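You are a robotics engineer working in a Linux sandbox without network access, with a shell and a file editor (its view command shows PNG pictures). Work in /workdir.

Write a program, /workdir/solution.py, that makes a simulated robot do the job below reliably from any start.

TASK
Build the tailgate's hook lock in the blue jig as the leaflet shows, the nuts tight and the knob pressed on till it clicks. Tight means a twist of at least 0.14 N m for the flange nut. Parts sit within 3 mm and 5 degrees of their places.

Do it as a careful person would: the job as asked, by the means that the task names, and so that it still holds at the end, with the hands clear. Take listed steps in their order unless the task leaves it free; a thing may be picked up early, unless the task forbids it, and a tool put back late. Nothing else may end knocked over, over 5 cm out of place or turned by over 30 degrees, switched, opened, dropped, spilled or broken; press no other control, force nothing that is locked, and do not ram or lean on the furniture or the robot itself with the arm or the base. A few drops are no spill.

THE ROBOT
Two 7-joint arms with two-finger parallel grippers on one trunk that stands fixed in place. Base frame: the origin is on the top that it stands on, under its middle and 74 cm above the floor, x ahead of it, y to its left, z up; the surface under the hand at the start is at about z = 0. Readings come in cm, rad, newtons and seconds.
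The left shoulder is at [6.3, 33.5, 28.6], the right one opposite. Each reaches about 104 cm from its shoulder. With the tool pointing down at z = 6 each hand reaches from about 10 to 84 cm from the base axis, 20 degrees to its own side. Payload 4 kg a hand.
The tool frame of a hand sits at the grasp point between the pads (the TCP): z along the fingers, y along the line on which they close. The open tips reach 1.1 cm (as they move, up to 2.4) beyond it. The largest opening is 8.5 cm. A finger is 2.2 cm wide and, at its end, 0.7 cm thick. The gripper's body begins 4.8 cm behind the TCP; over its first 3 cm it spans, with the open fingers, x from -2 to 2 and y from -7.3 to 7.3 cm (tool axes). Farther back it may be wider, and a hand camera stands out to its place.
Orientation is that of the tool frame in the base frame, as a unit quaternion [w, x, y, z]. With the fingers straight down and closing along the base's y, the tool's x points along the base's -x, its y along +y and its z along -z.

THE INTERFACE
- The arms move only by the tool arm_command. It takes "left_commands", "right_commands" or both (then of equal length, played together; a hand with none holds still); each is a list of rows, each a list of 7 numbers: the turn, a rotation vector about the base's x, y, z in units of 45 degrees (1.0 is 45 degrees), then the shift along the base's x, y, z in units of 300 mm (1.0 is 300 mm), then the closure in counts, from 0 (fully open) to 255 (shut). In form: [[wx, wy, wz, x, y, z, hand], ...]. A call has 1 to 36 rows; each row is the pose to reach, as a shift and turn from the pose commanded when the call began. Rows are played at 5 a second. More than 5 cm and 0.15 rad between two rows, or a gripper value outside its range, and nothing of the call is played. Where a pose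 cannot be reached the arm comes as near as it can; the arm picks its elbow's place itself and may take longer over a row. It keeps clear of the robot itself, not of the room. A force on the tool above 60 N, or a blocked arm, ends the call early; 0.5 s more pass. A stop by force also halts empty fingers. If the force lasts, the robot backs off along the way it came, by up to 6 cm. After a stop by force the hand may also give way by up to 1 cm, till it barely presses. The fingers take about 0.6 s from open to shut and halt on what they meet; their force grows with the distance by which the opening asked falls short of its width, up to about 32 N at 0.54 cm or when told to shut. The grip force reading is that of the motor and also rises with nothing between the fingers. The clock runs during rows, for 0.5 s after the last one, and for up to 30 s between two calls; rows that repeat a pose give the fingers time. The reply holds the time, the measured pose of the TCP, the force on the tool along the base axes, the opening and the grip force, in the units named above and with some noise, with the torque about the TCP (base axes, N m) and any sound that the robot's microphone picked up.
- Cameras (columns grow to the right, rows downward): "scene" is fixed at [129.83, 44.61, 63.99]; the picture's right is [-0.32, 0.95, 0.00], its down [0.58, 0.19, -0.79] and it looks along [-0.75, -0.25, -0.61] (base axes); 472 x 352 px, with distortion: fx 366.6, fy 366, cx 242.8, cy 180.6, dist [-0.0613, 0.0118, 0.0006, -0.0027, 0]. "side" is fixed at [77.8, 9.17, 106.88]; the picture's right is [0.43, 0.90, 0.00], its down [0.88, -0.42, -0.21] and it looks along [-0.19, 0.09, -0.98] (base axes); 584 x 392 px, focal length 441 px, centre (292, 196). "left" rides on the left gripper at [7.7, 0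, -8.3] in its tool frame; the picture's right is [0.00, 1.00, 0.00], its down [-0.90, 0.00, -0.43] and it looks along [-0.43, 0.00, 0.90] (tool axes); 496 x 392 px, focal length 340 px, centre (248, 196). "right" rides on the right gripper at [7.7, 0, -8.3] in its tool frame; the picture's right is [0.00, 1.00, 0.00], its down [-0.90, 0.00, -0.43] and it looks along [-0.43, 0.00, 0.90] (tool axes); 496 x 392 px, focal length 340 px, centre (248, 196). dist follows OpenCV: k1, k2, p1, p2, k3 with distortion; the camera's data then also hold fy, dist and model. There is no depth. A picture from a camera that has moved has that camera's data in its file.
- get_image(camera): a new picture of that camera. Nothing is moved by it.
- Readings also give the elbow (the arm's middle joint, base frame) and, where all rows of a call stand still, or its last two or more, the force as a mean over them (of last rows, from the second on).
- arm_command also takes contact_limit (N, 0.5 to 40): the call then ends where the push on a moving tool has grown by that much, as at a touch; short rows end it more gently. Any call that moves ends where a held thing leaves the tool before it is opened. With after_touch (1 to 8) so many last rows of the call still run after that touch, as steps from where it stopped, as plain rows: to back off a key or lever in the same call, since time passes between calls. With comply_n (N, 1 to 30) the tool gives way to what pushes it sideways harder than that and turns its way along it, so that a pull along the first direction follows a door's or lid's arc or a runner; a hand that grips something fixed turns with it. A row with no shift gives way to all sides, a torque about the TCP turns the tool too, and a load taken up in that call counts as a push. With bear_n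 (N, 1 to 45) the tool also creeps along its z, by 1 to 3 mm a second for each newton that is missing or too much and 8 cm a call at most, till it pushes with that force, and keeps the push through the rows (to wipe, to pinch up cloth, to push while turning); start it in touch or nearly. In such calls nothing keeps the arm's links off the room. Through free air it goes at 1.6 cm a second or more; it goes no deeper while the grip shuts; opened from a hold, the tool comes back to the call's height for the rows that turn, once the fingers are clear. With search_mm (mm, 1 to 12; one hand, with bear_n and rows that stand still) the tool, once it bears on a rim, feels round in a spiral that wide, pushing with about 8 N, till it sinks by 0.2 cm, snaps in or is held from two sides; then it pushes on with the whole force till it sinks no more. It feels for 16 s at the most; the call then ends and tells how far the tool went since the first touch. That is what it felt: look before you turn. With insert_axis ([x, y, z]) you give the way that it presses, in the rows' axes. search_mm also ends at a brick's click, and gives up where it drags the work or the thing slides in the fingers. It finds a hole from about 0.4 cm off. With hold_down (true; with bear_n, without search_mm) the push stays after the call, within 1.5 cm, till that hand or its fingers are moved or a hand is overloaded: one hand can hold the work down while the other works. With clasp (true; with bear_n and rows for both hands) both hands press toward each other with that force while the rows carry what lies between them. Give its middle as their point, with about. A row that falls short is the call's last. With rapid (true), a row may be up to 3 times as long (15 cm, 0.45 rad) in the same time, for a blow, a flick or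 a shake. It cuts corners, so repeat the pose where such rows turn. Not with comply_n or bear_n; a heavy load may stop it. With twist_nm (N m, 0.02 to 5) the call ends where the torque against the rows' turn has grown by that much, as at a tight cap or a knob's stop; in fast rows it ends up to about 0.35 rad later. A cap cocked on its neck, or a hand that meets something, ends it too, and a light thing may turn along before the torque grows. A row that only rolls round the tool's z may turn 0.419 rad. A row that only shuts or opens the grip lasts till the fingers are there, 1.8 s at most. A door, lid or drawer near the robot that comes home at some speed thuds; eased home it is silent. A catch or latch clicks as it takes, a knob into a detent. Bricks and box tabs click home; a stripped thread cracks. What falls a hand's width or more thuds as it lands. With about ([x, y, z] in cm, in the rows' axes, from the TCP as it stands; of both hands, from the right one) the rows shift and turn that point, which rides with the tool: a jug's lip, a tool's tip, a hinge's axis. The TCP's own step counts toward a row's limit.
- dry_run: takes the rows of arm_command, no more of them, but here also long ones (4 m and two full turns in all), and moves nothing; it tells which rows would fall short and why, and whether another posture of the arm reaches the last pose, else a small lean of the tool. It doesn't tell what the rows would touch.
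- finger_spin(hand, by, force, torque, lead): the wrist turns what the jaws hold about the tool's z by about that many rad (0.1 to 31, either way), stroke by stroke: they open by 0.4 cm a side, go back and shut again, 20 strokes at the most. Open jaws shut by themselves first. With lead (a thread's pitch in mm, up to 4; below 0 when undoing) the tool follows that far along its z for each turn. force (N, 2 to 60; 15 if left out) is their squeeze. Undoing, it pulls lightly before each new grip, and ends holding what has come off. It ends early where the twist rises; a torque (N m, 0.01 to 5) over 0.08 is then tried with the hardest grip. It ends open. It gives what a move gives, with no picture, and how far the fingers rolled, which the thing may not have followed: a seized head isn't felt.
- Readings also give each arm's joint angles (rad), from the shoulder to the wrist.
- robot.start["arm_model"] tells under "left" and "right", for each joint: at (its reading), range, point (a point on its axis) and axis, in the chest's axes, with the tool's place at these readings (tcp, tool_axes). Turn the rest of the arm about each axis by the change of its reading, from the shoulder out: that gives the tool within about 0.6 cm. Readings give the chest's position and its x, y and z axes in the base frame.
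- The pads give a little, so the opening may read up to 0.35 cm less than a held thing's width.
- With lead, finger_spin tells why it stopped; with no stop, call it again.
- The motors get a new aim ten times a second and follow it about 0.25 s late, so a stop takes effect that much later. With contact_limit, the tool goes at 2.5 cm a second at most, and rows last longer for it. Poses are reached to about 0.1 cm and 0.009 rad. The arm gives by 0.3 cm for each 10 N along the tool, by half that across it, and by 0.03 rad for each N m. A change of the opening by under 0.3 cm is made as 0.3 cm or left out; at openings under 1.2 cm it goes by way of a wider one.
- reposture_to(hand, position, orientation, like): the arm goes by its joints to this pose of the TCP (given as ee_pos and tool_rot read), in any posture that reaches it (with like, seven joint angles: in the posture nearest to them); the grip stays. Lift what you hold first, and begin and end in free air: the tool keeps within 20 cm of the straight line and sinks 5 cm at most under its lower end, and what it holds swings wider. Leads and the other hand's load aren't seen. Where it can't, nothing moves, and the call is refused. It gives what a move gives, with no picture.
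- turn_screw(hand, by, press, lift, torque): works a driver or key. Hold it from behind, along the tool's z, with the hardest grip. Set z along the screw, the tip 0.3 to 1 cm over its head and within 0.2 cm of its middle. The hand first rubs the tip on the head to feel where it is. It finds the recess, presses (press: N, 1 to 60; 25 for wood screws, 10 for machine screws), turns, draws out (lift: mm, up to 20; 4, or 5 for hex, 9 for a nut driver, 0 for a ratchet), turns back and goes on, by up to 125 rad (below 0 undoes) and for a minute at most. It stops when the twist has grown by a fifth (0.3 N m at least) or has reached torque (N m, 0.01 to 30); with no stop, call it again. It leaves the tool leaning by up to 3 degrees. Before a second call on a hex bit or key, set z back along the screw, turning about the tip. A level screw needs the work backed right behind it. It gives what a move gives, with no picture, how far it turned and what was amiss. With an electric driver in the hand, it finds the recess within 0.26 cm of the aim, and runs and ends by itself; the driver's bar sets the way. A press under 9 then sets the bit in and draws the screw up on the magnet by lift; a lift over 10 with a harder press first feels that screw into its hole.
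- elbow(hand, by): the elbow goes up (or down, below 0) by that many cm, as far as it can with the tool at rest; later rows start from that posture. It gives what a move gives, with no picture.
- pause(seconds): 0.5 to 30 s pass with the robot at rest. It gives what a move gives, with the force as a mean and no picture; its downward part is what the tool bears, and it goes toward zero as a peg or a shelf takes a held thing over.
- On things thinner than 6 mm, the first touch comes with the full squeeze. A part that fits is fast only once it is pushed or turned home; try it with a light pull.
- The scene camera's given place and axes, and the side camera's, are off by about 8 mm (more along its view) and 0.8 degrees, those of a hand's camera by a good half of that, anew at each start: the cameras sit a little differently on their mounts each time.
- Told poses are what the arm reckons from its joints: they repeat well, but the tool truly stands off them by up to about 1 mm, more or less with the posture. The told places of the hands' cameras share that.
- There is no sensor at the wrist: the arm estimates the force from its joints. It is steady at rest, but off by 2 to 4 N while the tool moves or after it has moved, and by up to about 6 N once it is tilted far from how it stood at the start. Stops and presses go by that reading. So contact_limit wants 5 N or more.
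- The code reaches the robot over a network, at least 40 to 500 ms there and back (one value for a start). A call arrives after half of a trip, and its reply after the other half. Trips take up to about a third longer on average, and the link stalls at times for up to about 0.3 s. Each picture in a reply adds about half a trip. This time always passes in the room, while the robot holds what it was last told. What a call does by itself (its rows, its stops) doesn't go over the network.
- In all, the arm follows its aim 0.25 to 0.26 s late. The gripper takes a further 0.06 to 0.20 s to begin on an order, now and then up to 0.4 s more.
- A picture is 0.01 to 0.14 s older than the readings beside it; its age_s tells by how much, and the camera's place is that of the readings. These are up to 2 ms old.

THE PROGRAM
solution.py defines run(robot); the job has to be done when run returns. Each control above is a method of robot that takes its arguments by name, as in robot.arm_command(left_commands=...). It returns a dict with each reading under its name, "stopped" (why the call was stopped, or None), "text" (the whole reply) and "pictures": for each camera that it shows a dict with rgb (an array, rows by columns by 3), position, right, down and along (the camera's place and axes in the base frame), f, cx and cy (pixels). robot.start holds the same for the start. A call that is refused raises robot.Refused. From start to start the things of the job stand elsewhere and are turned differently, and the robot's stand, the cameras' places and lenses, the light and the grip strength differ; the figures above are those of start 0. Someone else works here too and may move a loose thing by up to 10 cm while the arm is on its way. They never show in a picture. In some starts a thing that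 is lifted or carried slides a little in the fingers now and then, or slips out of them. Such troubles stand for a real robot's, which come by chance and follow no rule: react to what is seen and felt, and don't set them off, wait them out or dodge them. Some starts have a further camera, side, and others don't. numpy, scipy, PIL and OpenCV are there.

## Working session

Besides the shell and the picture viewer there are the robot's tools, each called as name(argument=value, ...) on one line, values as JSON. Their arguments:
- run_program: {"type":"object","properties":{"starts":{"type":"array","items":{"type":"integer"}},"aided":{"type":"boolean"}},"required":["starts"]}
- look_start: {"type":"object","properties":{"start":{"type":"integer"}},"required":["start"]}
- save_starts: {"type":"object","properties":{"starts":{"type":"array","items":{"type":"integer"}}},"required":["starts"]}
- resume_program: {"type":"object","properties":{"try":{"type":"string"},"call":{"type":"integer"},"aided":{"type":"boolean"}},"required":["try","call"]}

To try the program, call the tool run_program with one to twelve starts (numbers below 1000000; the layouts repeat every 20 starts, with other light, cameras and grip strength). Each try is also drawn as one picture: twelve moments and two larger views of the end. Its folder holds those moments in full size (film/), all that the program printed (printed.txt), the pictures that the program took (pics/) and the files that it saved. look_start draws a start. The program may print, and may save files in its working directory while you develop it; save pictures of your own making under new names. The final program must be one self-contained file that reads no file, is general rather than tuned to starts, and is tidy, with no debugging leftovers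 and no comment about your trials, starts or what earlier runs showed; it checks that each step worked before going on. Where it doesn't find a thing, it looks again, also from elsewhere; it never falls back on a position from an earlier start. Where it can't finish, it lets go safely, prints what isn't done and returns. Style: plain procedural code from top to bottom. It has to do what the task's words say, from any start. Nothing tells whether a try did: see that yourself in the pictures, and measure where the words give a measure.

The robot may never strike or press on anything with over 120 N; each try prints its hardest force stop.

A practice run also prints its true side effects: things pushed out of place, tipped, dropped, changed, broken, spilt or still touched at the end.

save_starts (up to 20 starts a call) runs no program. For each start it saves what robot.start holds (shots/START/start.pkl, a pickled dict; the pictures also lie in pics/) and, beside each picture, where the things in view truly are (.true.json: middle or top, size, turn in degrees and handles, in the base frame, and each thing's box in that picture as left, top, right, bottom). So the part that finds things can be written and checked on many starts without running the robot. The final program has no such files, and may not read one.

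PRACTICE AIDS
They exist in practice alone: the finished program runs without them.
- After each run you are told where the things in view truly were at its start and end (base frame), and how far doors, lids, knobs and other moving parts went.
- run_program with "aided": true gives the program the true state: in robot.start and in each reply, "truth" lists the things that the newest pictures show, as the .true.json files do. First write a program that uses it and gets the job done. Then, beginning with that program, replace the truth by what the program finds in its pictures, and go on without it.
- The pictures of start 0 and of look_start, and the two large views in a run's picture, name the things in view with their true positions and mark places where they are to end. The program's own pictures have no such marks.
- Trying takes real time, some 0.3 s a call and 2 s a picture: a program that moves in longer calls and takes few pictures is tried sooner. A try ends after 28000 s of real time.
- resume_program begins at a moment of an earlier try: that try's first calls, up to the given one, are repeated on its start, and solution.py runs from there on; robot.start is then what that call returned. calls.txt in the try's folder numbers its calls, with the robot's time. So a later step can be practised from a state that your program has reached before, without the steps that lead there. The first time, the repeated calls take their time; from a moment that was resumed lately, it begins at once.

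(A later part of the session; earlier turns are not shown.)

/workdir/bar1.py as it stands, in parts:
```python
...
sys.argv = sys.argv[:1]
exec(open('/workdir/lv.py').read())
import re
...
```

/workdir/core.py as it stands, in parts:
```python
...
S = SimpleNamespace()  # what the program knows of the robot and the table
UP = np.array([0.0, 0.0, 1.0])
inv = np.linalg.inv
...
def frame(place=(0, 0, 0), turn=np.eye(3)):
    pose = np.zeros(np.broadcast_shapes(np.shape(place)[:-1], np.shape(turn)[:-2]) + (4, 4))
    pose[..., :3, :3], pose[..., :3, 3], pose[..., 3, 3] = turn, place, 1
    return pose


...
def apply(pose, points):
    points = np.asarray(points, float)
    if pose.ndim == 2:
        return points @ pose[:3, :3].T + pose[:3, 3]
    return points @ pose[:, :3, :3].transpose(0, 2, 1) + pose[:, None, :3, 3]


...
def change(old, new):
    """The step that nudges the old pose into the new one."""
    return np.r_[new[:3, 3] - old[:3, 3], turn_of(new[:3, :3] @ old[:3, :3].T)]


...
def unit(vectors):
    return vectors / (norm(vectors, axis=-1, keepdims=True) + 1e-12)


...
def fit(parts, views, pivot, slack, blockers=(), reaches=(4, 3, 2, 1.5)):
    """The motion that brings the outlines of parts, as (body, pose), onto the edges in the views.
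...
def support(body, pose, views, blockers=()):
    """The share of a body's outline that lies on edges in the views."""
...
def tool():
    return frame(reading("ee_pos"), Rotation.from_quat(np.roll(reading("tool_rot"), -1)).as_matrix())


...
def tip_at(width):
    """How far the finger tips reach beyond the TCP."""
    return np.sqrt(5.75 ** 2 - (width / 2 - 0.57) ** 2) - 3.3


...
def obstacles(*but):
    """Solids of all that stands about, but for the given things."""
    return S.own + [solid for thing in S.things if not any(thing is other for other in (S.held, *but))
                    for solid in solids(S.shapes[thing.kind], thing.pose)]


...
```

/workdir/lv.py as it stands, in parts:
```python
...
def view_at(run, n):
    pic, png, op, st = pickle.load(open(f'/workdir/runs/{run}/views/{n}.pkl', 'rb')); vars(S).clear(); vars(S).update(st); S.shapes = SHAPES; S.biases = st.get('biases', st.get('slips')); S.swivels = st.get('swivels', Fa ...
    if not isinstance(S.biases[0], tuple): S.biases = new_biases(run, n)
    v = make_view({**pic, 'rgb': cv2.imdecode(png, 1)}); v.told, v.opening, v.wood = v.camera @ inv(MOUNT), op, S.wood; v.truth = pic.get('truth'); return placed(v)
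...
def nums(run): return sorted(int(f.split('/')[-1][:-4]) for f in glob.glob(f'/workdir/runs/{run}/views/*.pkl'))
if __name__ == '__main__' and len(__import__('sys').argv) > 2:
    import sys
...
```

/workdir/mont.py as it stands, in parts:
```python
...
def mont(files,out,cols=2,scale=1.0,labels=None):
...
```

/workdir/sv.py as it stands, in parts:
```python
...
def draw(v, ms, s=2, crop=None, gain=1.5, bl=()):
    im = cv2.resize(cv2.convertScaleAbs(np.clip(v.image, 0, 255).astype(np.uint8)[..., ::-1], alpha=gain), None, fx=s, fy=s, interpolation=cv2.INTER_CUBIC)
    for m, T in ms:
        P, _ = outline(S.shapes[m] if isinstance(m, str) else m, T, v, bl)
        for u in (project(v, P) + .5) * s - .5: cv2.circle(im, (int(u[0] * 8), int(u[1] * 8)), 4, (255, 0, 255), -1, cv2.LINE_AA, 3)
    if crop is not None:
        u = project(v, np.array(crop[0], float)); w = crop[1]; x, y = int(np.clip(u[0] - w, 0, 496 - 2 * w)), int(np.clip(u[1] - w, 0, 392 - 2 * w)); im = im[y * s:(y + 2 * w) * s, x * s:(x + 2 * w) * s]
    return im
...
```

View /workdir/v/a.png

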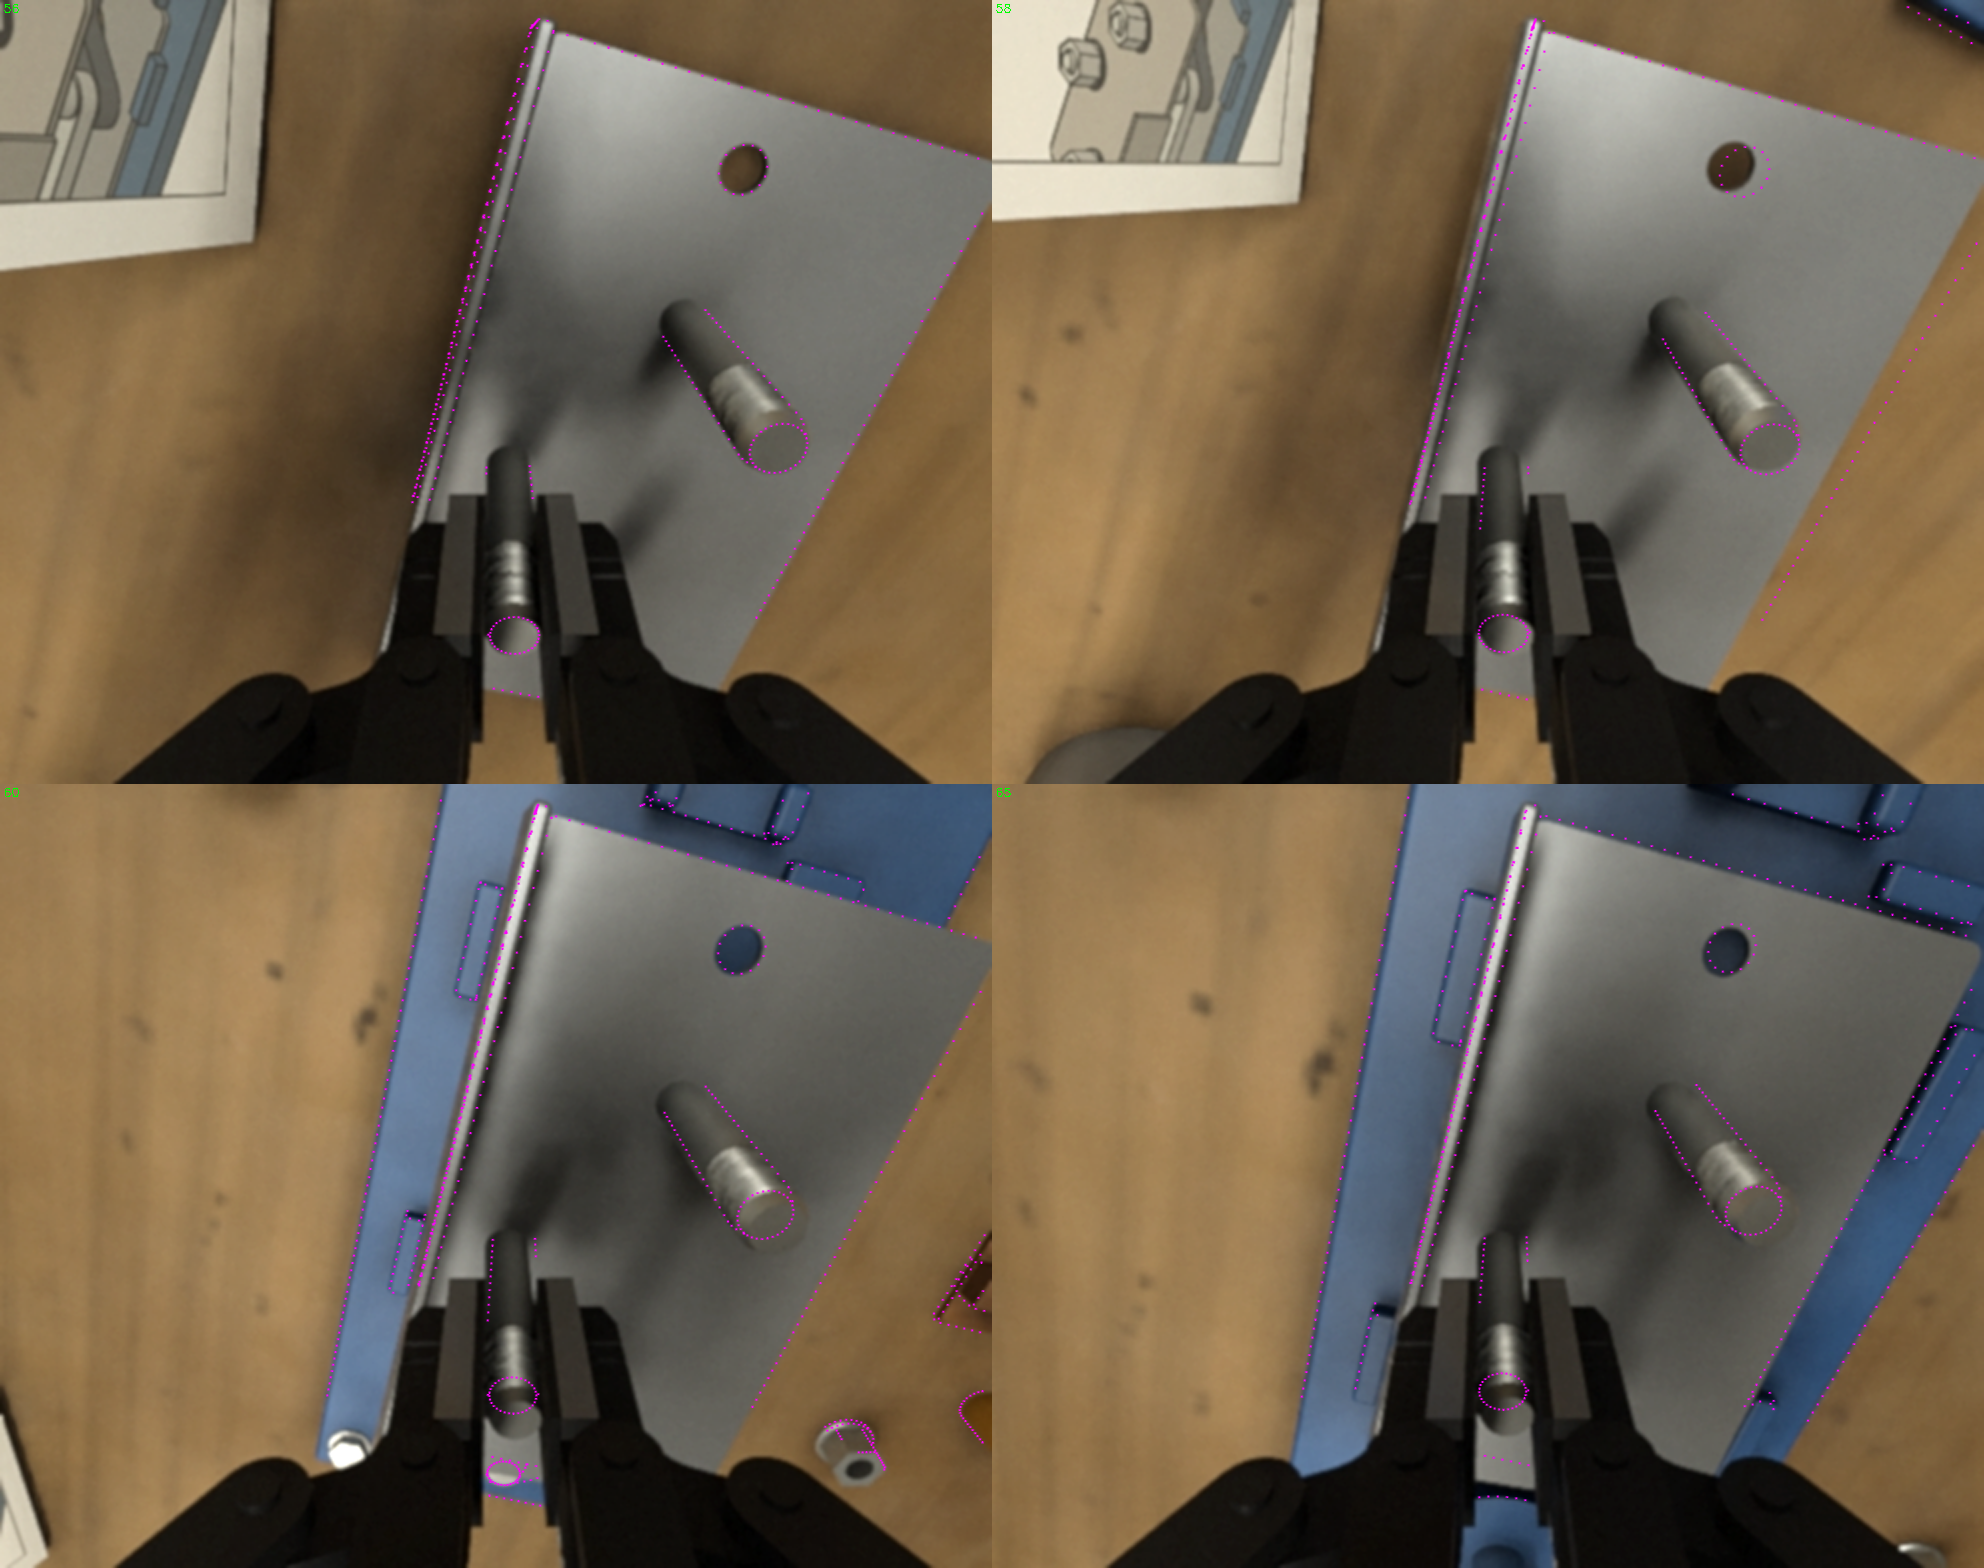

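```bash
cd /workdir; cat src/b_parts.py | head -150; cat > scan_p.py <<'E'
import glob,re,sys
for d in sorted(glob.glob('/workdir/runs/03[135]*')):
    L=open(d+'/log.txt').read().split('\n'); out=[]; n=0
    for l in L:
        w=l.split()
        if w and w[0].isdigit(): n=w[0]
        if '# grip back plate' in l: 
            x=[float(v) for v in re.findall(r'-?\d+\.?\d*(?:e-?\d+)?',l)]; out.append(f'{n}:{x[0]:.2f}/y{x[2]:.2f}/z{x[3]:.2f}')
    print(d.split('/')[-1],' '.join(out[:6]))
E
python scan_p.py; cat sv.py
```

```text
# ---------------------------------------------------------------- The parts and their places

STUDS = [(-4.2, 0.0), (4.2, 0.0), (0.0, 2.6)]  # for the hook, the lever and the buffer
TAILS = [(-3.4, -3.2), (3.4, -3.2)]
PIN_HOLE = (7.3, 0.0)
NEST = flat(-0.06, 0.08, 1.0)  # the back plate in the jig
LEAFLET = np.array([(-21, 0, 0.3), (21, 0, 0.3), (21, 14.5, 28.3), (-21, 14.5, 28.3)])  # its face, on a stand


def tube(outer, inner, height):
    return shape([lathe([(outer, 0), (outer, height)])], [(0, 0, inner, height), (0, 0, inner, 0)], 0.15)


def jig_shape():
    blocks = [box(x - 1.46, x + 1.46, y - 0.29, y + 0.29, 0.9, 1.5) for x in (-4.55, 5.5) for y in (-5.09, 5.09)]
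    stops = [box(-7.73, -7.16, -3.39, -1.15, 0.9, 1.5), box(8.77, 9.34, -4.09, -2.15, 0.9, 1.5)]
    striker = [lathe([(2.7, 0.9), (2.7, 1.68)], -10.8, 0.15), lathe([(0.8, 1.4), (0.8, 3.1), (0.56, 3.6)], -10.8, 0.15)]
    fork = [box(9.65, 13, -1.62, 1.92, 0.9, 1.68), box(9.73, 10.83, 1.35, 1.85, 1.4, 2.31),
            box(9.73, 10.83, -1.55, -1.05, 1.4, 2.31)]
    bolts = [lathe([(0.83, 0.9), (0.83, 1.23)], x, y) for x in (-13.73, 13.73) for y in (-5.56, 5.56)]
    return shape([box(-15, 15, -6.8, 6.8, 0, 1)] + blocks + stops + striker + fork + bolts, spacing=0.3)


def hook_shape():
    spine = [(0, 0), (-2.87, 1.25), (-6.7, 1.87), (-7.57, 1.64), (-8.27, 0.94), (-8.5, 0), (-8.27, -0.94)]
    arm = [slab([(*a, 0.98), (*b, 0.98)], 0, 1) for a, b in zip(spine, spine[1:])]
    return shape([slab([(0, 0, 1.71), (0.8, -3.2, 1.11)], 0, 1)] + arm, [(0, 0, 0.84, 1), (0.8, -3.2, 0.43, 1)])


def lever_shape():
    pieces = [slab([(0, 0, 1.71), (-0.8, -3.2, 1.11)], 0, 1), slab([(0, 0, 1), (8, 0, 1)], 0, 1),
              lathe([(0.5, 0.9), (0.5, 2.4), (0.38, 2.8)], 8, 0)]
    return shape(pieces, [(0, 0, 0.84, 1), (-0.8, -3.2, 0.43, 1), (3.1, 0, 0.45, 1)])


def back_shape():
    studs = [lathe([(0.49, 0.1), (0.49, 5.15), (0.39, 5.48)], x, y) for x, y in STUDS]
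    return shape([box(-7, 8.61, -4.8, 4.49, 0, 0.25), box(-6.96, 8.56, 4.26, 4.5, 0, 2.56)] + studs,
                 [(*PIN_HOLE, 0.45, 0.25)], 0.25)


def cover_shape():
    sheet = slab([(x, y, 0.65) for x in (-5.38, 7.98) for y in (-3.87, 3.27)], 0, 0.25)
    return shape([sheet, box(-2.5, 2.5, -4.78, -4.54, 0, 2.35)],
                 [(x, y, 0.53, 0.25) for x, y in STUDS] + [(*PIN_HOLE, 0.45, 0.25)], 0.25)


def make_shapes():
    return {
        "jig": jig_shape(),
        "leaflet": shape([np.vstack([LEAFLET, box(-21, 21, 0, 14.7, 0, 0.1)])], spacing=0.8),
        "pin block": shape([box(-8.1, 8.1, -1.8, 1.8, 0, 4.2)], spacing=0.4),
        "washer stand": shape([box(-5, 5, -2, 2, 0, 0.3)] + [box(x - 0.7, x + 0.7, -2, 2, 0.1, 1.2) for x in (-3, 3)],
                              spacing=0.3),
        "back plate": back_shape(),
        "buffer": tube(1.09, 0.55, 3.3),
        "bush": tube(0.79, 0.53, 3.3),
        "washer": tube(1.48, 0.86, 0.4),
        "lever": lever_shape(),
        "hook": hook_shape(),
        "link bar": shape([slab([(-3.4, 0, 1.01), (3.4, 0, 1.01)], 0, 0.8)], [(x, 0, 0.43, 0.8) for x in (-3.4, 3.4)]),
        "link pin": shape([lathe([(0.79, 1.7), (0.79, 2.55), (0.7, 2.7)]),
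                           lathe([(0.28, 0), (0.39, 0.3), (0.39, 1.75)])], spacing=0.15),
        "collar": tube(1.25, 0.85, 1.8),
        "cover plate": cover_shape(),
        "nut": shape([lathe([(1.08, 0), (1.08, 0.2)]), lathe([(0.98, 0.1), (0.98, 1.4)], count=6)],
                     [(0, 0, 0.5, 1.4), (0, 0, 0.5, 0)], 0.15),
        "safety pin": shape([lathe([(0.24, 0), (0.38, 0.45), (0.38, 3.85)]), lathe([(0.7, 3.8), (0.7, 4.85)]),
                             lathe([(1.1, 4.8), (1.1, 5.6), (0.88, 5.8)])], spacing=0.15),
        "knob": shape([lathe([(0.87, 0), (0.87, 0.9)]), lathe([(0.87, 0.86), (1.39, 1.88), (1.5, 2.6), (1.2, 3.3)])],
                      spacing=0.15),
    }


# For each kind: its colour, how many there are, its turns of symmetry (0 if round), and how it may rest,
# as (height of its origin, tilt); the usual way comes first.
KINDS = {
    "back plate": ("steel", 1, 1, [(0, 0)]),
    "cover plate": ("steel", 1, 1, [(0, 0)]),
    "hook": ("gold", 1, 1, [(0, 0)]),
    "lever": ("grey", 1, 1, [(0, 0)]),
    "link bar": ("steel", 1, 2, [(0, 0)]),
    "pin block": ("brown", 1, 2, [(0, 0)]),
    "washer stand": ("brown", 1, 2, [(0, 0)]),
    "knob": ("red", 1, 0, [(0, 0), (0.95, 1.35), (3.3, np.pi)]),
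    "safety pin": ("green", 1, 0, [(0.3, 1.41), (5.8, np.pi)]),
    "washer": ("gold", 2, 0, [(1.2, 0), (0, 0)]),
    "buffer": ("grey", 1, 0, [(0, 0), (1.09, np.pi / 2)]),
    "bush": ("gold", 2, 0, [(0, 0), (0.79, np.pi / 2)]),
    "collar": ("steel", 2, 0, [(0, 0), (1.25, np.pi / 2)]),
    "nut": ("steel", 3, 6, [(0, 0), (1.1, 1.76), (1.4, np.pi)]),
    "link pin": ("steel", 2, 0, [(2.5, 0), (0.79, np.pi / 2), (2.7, np.pi)]),
}
HOLDERS = {"link pin": "pin block", "washer": "washer stand"}

ROUND, FLATS = np.arange(24) * np.pi / 12, np.array([0, np.pi])

# Where a part can be gripped: x and y of the spot, the foot and the top of the wall there, the wall's half length,
# the width, and the ways in which the hand may face. A part is built in by its first site, the back plate by any;
# the others serve to fetch it from an awkward place.
SITES = {
    "back plate": [(*STUDS[k], 1.6, 5.1, 0, 0.98, ROUND) for k in (2, 1, 0)],
    "cover plate": [(1.1, -4.66, 0.3, 2.35, 1.3, 0.24, FLATS), (0, -4.66, 0.3, 2.35, 0, 5, FLATS + np.pi / 2)],
    "hook": [(-4.15, 1.46, 0, 1, 1.1, 1.96, FLATS - 0.16), (0.26, -1.02, 0, 1, 0, 6.12, FLATS + 0.245),
             (-8.42, 0.1, 0, 1, 0.4, 2.15, FLATS + np.pi / 2)],
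    "lever": [(3.2, 0, 0, 1, 1.2, 2, FLATS), (8, 0, 1, 2.4, 0, 1, ROUND),
              (-0.26, -1.02, 0, 1, 0, 6.12, FLATS - 0.245)],
    "link bar": [(0, 0, 0, 0.8, 1.2, 2.02, FLATS), (3.4, 0, 0, 0.8, 0, 2.02, FLATS), (-3.4, 0, 0, 0.8, 0, 2.02, FLATS)],
    "buffer": [(0, 0, 0.6, 3.3, 0, 2.18, ROUND)],
    "bush": [(0, 0, 0.6, 3.3, 0, 1.58, ROUND)],
    "washer": [(0, 0, 0, 0.4, 0, 2.96, ROUND)],
    "collar": [(0, 0, 0, 1.8, 0, 2.5, ROUND)],
    "link pin": [(0, 0, 1.7, 2.6, 0, 1.58, ROUND), (0, 0, 0.3, 1.5, 0, 0.78, ROUND)],
    "nut": [(0, 0, 0.25, 1.4, 0.4, 1.7, ROUND[::4]), (0, 0, 0.25, 1.4, 0, 1.95, ROUND)],
    "safety pin": [(0, 0, 4.8, 5.6, 0, 2.2, ROUND), (0, 0, 3.8, 4.6, 0, 1.4, ROUND), (0, 0, 2, 3.6, 0, 0.76, ROUND)],
    "knob": [(0, 0, 1.9, 2.8, 0, 3, ROUND), (0, 0, 0, 0.9, 0, 1.74, ROUND)],
}

# The heavy parts: their weight in N and their centre of gravity.
HEAVY = {"back plate": (5.3, (0.6, 0.9)), "cover plate": (2.6, (1.2, -0.6)),
         "hook": (2.4, (-3, 0.1)), "lever": (2.2, (2.2, -0.6))}


# ---------------------------------------------------------------- The leaflet's steps

# Each part, the step whose part it goes on, its place there, and the heights over that place at which it threads on.
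STEPS = [
    ("back plate", None, NEST[:3, 3], (0.5,)),
    ("buffer", 0, (*STUDS[2], 0.25), (5.2, 3.3)),
    ("bush", 0, (*STUDS[0], 0.25), (5.2, 3.3)),
    ("bush", 0, (*STUDS[1], 0.25), (5.2, 3.3)),
    ("washer", 2, (0, 0, 0), (5.2, 3.3)),
    ("washer", 3, (0, 0, 0), (5.2, 3.3)),
    ("lever", 3, (0, 0, 0.4), (4.8, 2.9)),
    ("hook", 2, (0, 0, 0.4), (4.8, 2.9, 1.8)),
    ("link bar", 0, (0, TAILS[0][1], 1.65), (0,)),
    ("link pin", 8, (-3.4, 0, -0.9), (1.7, 0.9)),
    ("link pin", 8, (3.4, 0, -0.9), (1.7, 0.9)),
    ("collar", 2, (0, 0, 1.4), (3.8, 1.9)),
    ("collar", 3, (0, 0, 1.4), (3.8, 1.9)),
    ("cover plate", 0, (0, 0, 3.55), (1.9,)),
    ("nut", 0, (*STUDS[0], 3.8), (1.7,)),
    ("nut", 0, (*STUDS[1], 3.8), (1.7,)),
    ("nut", 0, (*STUDS[2], 3.8), (1.7,)),
    ("safety pin", 13, (*PIN_HOLE, -3.55), (3.8, 1.65, 0.25)),
    ("knob", 6, (8, 0, 1), (1.8,)),
]
LINK_BAR = 8  # its step
031_start43 56:0.96/y-0.00/z-0.07 58:0.91/y-0.01/z-0.01 62:0.98/y-0.01/z-0.02 64:0.98/y-0.00/z-0.02 68:0.97/y0.01/z-0.01 68:0.97/y0.00/z-0.00
031_start64 57:0.91/y0.01/z-0.01 62:0.93/y0.02/z0.01 66:0.92/y0.01/z-0.01 68:0.93/y-0.00/z-0.00 71:0.94/y-0.02/z0.01
031_start68 56:0.90/y0.00/z-0.12 58:0.88/y0.01/z-0.04 62:0.79/y-0.02/z0.01 64:0.78/y0.08/z-0.16 68:0.93/y-0.08/z0.10 68:0.83/y-0.03/z0.06
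031_start70 56:0.85/y0.02/z-0.02 58:0.83/y0.01/z-0.03 63:0.76/y0.02/z-0.12 65:0.81/y-0.01/z0.10 69:0.85/y-0.04/z0.12 69:0.84/y-0.00/z0.02
031_start71 56:0.96/y0.01/z0.05 58:0.97/y0.01/z-0.03 65:0.95/y0.01/z-0.02 67:0.95/y-0.00/z-0.00 71:0.97/y-0.03/z0.05 71:0.97/y-0.00/z0.01
031_start72 56:0.92/y0.02/z0.04 58:0.95/y-0.03/z-0.03 61:0.93/y-0.04/z-0.23 63:0.94/y0.01/z-0.01 67:0.94/y-0.02/z0.03 67:0.93/y-0.00/z0.00
031_start73 68:0.89/y0.04/z-0.06 70:0.87/y0.01/z-0.09 74:0.86/y-0.08/z0.10 76:0.74/y0.10/z-0.15 80:0.72/y-0.01/z0.04 80:0.74/y-0.00/z0.00
031_start74 56:0.92/y-0.04/z0.03 59:0.92/y0.02/z-0.01 65:0.90/y0.02/z-0.00 67:0.90/y-0.00/z-0.00 70:0.89/y-0.02/z-0.01
033_start75 56:0.78/y0.18/z0.18 58:0.78/y0.01/z0.02 63:0.78/y-0.04/z-0.03 65:0.79/y-0.00/z0.04 69:0.82/y-0.06/z-0.09 69:0.80/y-0.13/z-0.00
033_start77 56:0.89/y0.01/z0.02 58:0.88/y-0.00/z0.01 62:0.87/y-0.02/z-0.01 64:0.84/y0.00/z0.01 68:0.83/y0.00/z0.00 68:0.84/y0.00/z-0.00
033_start78 56:0.86/y-0.00/z-0.01 58:0.94/y0.05/z-0.04 60:0.96/y-0.00/z-0.00 62:0.91/y0.00/z0.00 65:0.94/y-0.01/z0.00
033_start79 63:0.91/y0.04/z-0.04 65:0.91/y-0.01/z-0.04 85:0.95/y-0.00/z-0.03 87:0.93/y0.01/z-0.04 91:0.92/y0.00/z-0.37 93:0.87/y-0.01/z-0.02
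033_start80 57:0.90/y-0.02/z0.02 59:0.89/y0.01/z0.02 62:0.91/y0.02/z0.03 64:0.89/y0.01/z0.02 68:0.81/y-0.06/z-0.07 68:0.81/y-0.01/z-0.03
033_start81 56:0.86/y0.05/z-0.07 58:0.84/y0.00/z-0.05 60:0.78/y0.03/z-0.05 62:0.78/y0.00/z0.00 66:0.78/y-0.00/z0.03 66:0.78/y-0.00/z0.01
033_start82 56:0.80/y0.02/z0.09 60:0.90/y-0.06/z0.01 64:0.86/y0.01/z-0.01 66:0.86/y-0.00/z-0.00 70:0.89/y-0.03/z0.07 70:0.90/y0.00/z0.00
033_start83 56:0.97/y-0.00/z0.04 58:0.97/y-0.03/z-0.06 62:0.97/y0.01/z-0.00 64:0.98/y-0.00/z-0.00 68:0.94/y0.06/z0.03 68:0.94/y0.00/z0.00
033_start84 57:0.91/y-0.01/z-0.01 62:0.93/y0.01/z0.00 68:0.92/y0.01/z-0.03 70:0.93/y-0.00/z-0.01 73:0.91/y-0.01/z-0.00
033_start85 56:0.82/y0.02/z0.06 59:0.82/y-0.03/z0.03 63:0.80/y0.01/z0.00 65:0.79/y0.00/z0.00 68:0.83/y0.01/z-0.11
033_start86 56:0.97/y0.00/z-0.03 60:0.97/y-0.06/z-0.04 65:0.98/y-0.01/z-0.00 79:0.78/y0.01/z-0.04 99:0.90/y-0.04/z-0.01 101:0.92/y0.04/z-0.05
033_start87 85:0.94/y-0.01/z-0.01 101:0.96/y0.01/z0.05 104:0.98/y0.01/z0.02 110:0.96/y0.00/z-0.01 112:0.97/y0.00/z0.00 115:0.96/y-0.02/z0.00
035_start116 56:0.74/y0.16/z0.11 58:0.77/y0.01/z-0.53 60:0.72/y0.00/z-0.05 62:0.67/y-0.00/z0.01 65:0.64/y0.06/z-0.15 95:0.74/y0.17/z0.05
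035_start92 69:0.86/y-0.01/z-0.14 71:0.86/y0.01/z-0.05 74:0.79/y-0.00/z-0.03 76:0.78/y0.00/z-0.00 80:0.79/y0.03/z0.02 80:0.80/y-0.00/z0.00
exec(open('/workdir/core.py').read())
import pickle, glob, json, time
from mont import mont
np.set_printoptions(precision=3, suppress=True, linewidth=200)
SHAPES = make_shapes()
def unslim(d):
    v = SimpleNamespace(**d); v.image = d['rgb'].astype(np.float32) / 2; v.rgb = np.clip(v.image, 0, 255).astype(np.uint8); return v
def load(n):
    f = sorted(glob.glob(f'/workdir/runs/00[789]_start{n}/survey.pkl') + glob.glob(f'/workdir/runs/*_start{n}/survey.pkl'))[-1]
    st, vs = pickle.load(open(f, 'rb')); vars(S).clear(); vars(S).update(st); S.shapes = SHAPES; S.biases = st.get('biases', st.get('slips'))
    return [placed(unslim(d)) for d in vs]
def draw(v, ms, s=2, crop=None, gain=1.5, bl=()):
    im = cv2.resize(cv2.convertScaleAbs(np.clip(v.image, 0, 255).astype(np.uint8)[..., ::-1], alpha=gain), None, fx=s, fy=s, interpolation=cv2.INTER_CUBIC)
    for m, T in ms:
        P, _ = outline(S.shapes[m] if isinstance(m, str) else m, T, v, bl)
        for u in (project(v, P) + .5) * s - .5: cv2.circle(im, (int(u[0] * 8), int(u[1] * 8)), 4, (255, 0, 255), -1, cv2.LINE_AA, 3)
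    if crop is not None:
        u = project(v, np.array(crop[0], float)); w = crop[1]; x, y = int(np.clip(u[0] - w, 0, 496 - 2 * w)), int(np.clip(u[1] - w, 0, 392 - 2 * w)); im = im[y * s:(y + 2 * w) * s, x * s:(x + 2 * w) * s]
    return im
NAMES = {'back plate': 'back plate', 'lock hook': 'hook', 'lock lever': 'lever', 'link bar': 'link bar', 'pivot bush': 'bush', 'thrust washer': 'washer', 'spacer collar': 'collar', 'link pin': 'link pin', 'rubber buffer': 'buffer', 'cover plate': 'cover plate', 'safety pin': 'safety pin', 'flange nut': 'nut'}
def truths(n):
    out = {}
    for f in glob.glob(f'/workdir/shots/{n % 20}/pics/*.true.json'):
        for t in json.load(open(f))['things']:
            if t['name'] in NAMES: out[tuple(t['centre'])] = (NAMES[t['name']], t)
    return list(out.values())
```

```bash
cd /workdir; cat > t_fl.py <<'E'
exec(open('/workdir/lv.py').read().split("if __name__")[0])
ims=[]
for run,n in (('035_start116',56),('033_start75',56),('033_start83',56),('033_start85',56)):
    v=view_at(run,n); body=S.shapes['back plate']; pose=v.tool@S.grip; bl=obstacles()
    closing = v.tool[:3, 1]; level = unit(np.cross(closing, UP))
    pivot = frame(apply(v.tool, (0, 0, tip_at(v.opening) - 0.7)), np.c_[level, closing, np.cross(level, closing)])
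    print(run,'plain',support(body,pose,[v],bl), 'focal', v.focal)
    for reaches in ((8,5,3,2,1.5),(3,2,1.5),(12,8,5,3,2,1.5)):
        p=fit([(body,pose)],[v],pivot,(0.05, 0.05, 0.05, 0.02, 0.02, 0.02),bl,reaches)@pose
        print('  ',reaches,round(support(body,p,[v],bl),3),change(inv(pivot)@pose,inv(pivot)@p))
    ims.append(draw(v,[('back plate',pose)],2,None,1.3,bl))
mont(ims,'/workdir/v/a.png',2,1,['116','75','83','85'])
E
python t_fl.py
```

```text
035_start116 plain 0.6980864684542114 focal 340.0
   (8, 5, 3, 2, 1.5) 0.745 [ 0.029  0.158  0.107  0.038 -0.012 -0.   ]
   (3, 2, 1.5) 0.76 [-0.021 -0.011  0.081  0.002 -0.002  0.001]
   (12, 8, 5, 3, 2, 1.5) 0.745 [ 0.029  0.158  0.109  0.038 -0.013 -0.   ]
033_start75 plain 0.7939190075926061 focal 340.0
   (8, 5, 3, 2, 1.5) 0.775 [ 0.092  0.185  0.184  0.047 -0.03   0.001]
   (3, 2, 1.5) 0.845 [-0.027 -0.004  0.048  0.002 -0.002  0.001]
   (12, 8, 5, 3, 2, 1.5) 0.78 [ 0.093  0.184  0.184  0.047 -0.03   0.001]
033_start83 plain 0.8192324141302694 focal 340.0
   (8, 5, 3, 2, 1.5) 0.969 [-0.048 -0.001  0.037 -0.007  0.003 -0.005]
   (3, 2, 1.5) 0.967 [-0.049 -0.002  0.038 -0.006  0.003 -0.005]
   (12, 8, 5, 3, 2, 1.5) 0.967 [-0.048 -0.001  0.037 -0.007  0.003 -0.005]
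033_start85 plain 0.8041011546055475 focal 340.0
   (8, 5, 3, 2, 1.5) 0.823 [ 0.016  0.024  0.064  0.006 -0.005 -0.002]
   (3, 2, 1.5) 0.819 [ 0.016  0.024  0.062  0.006 -0.005 -0.002]
   (12, 8, 5, 3, 2, 1.5) 0.823 [ 0.016  0.025  0.064  0.006 -0.005 -0.002]
```

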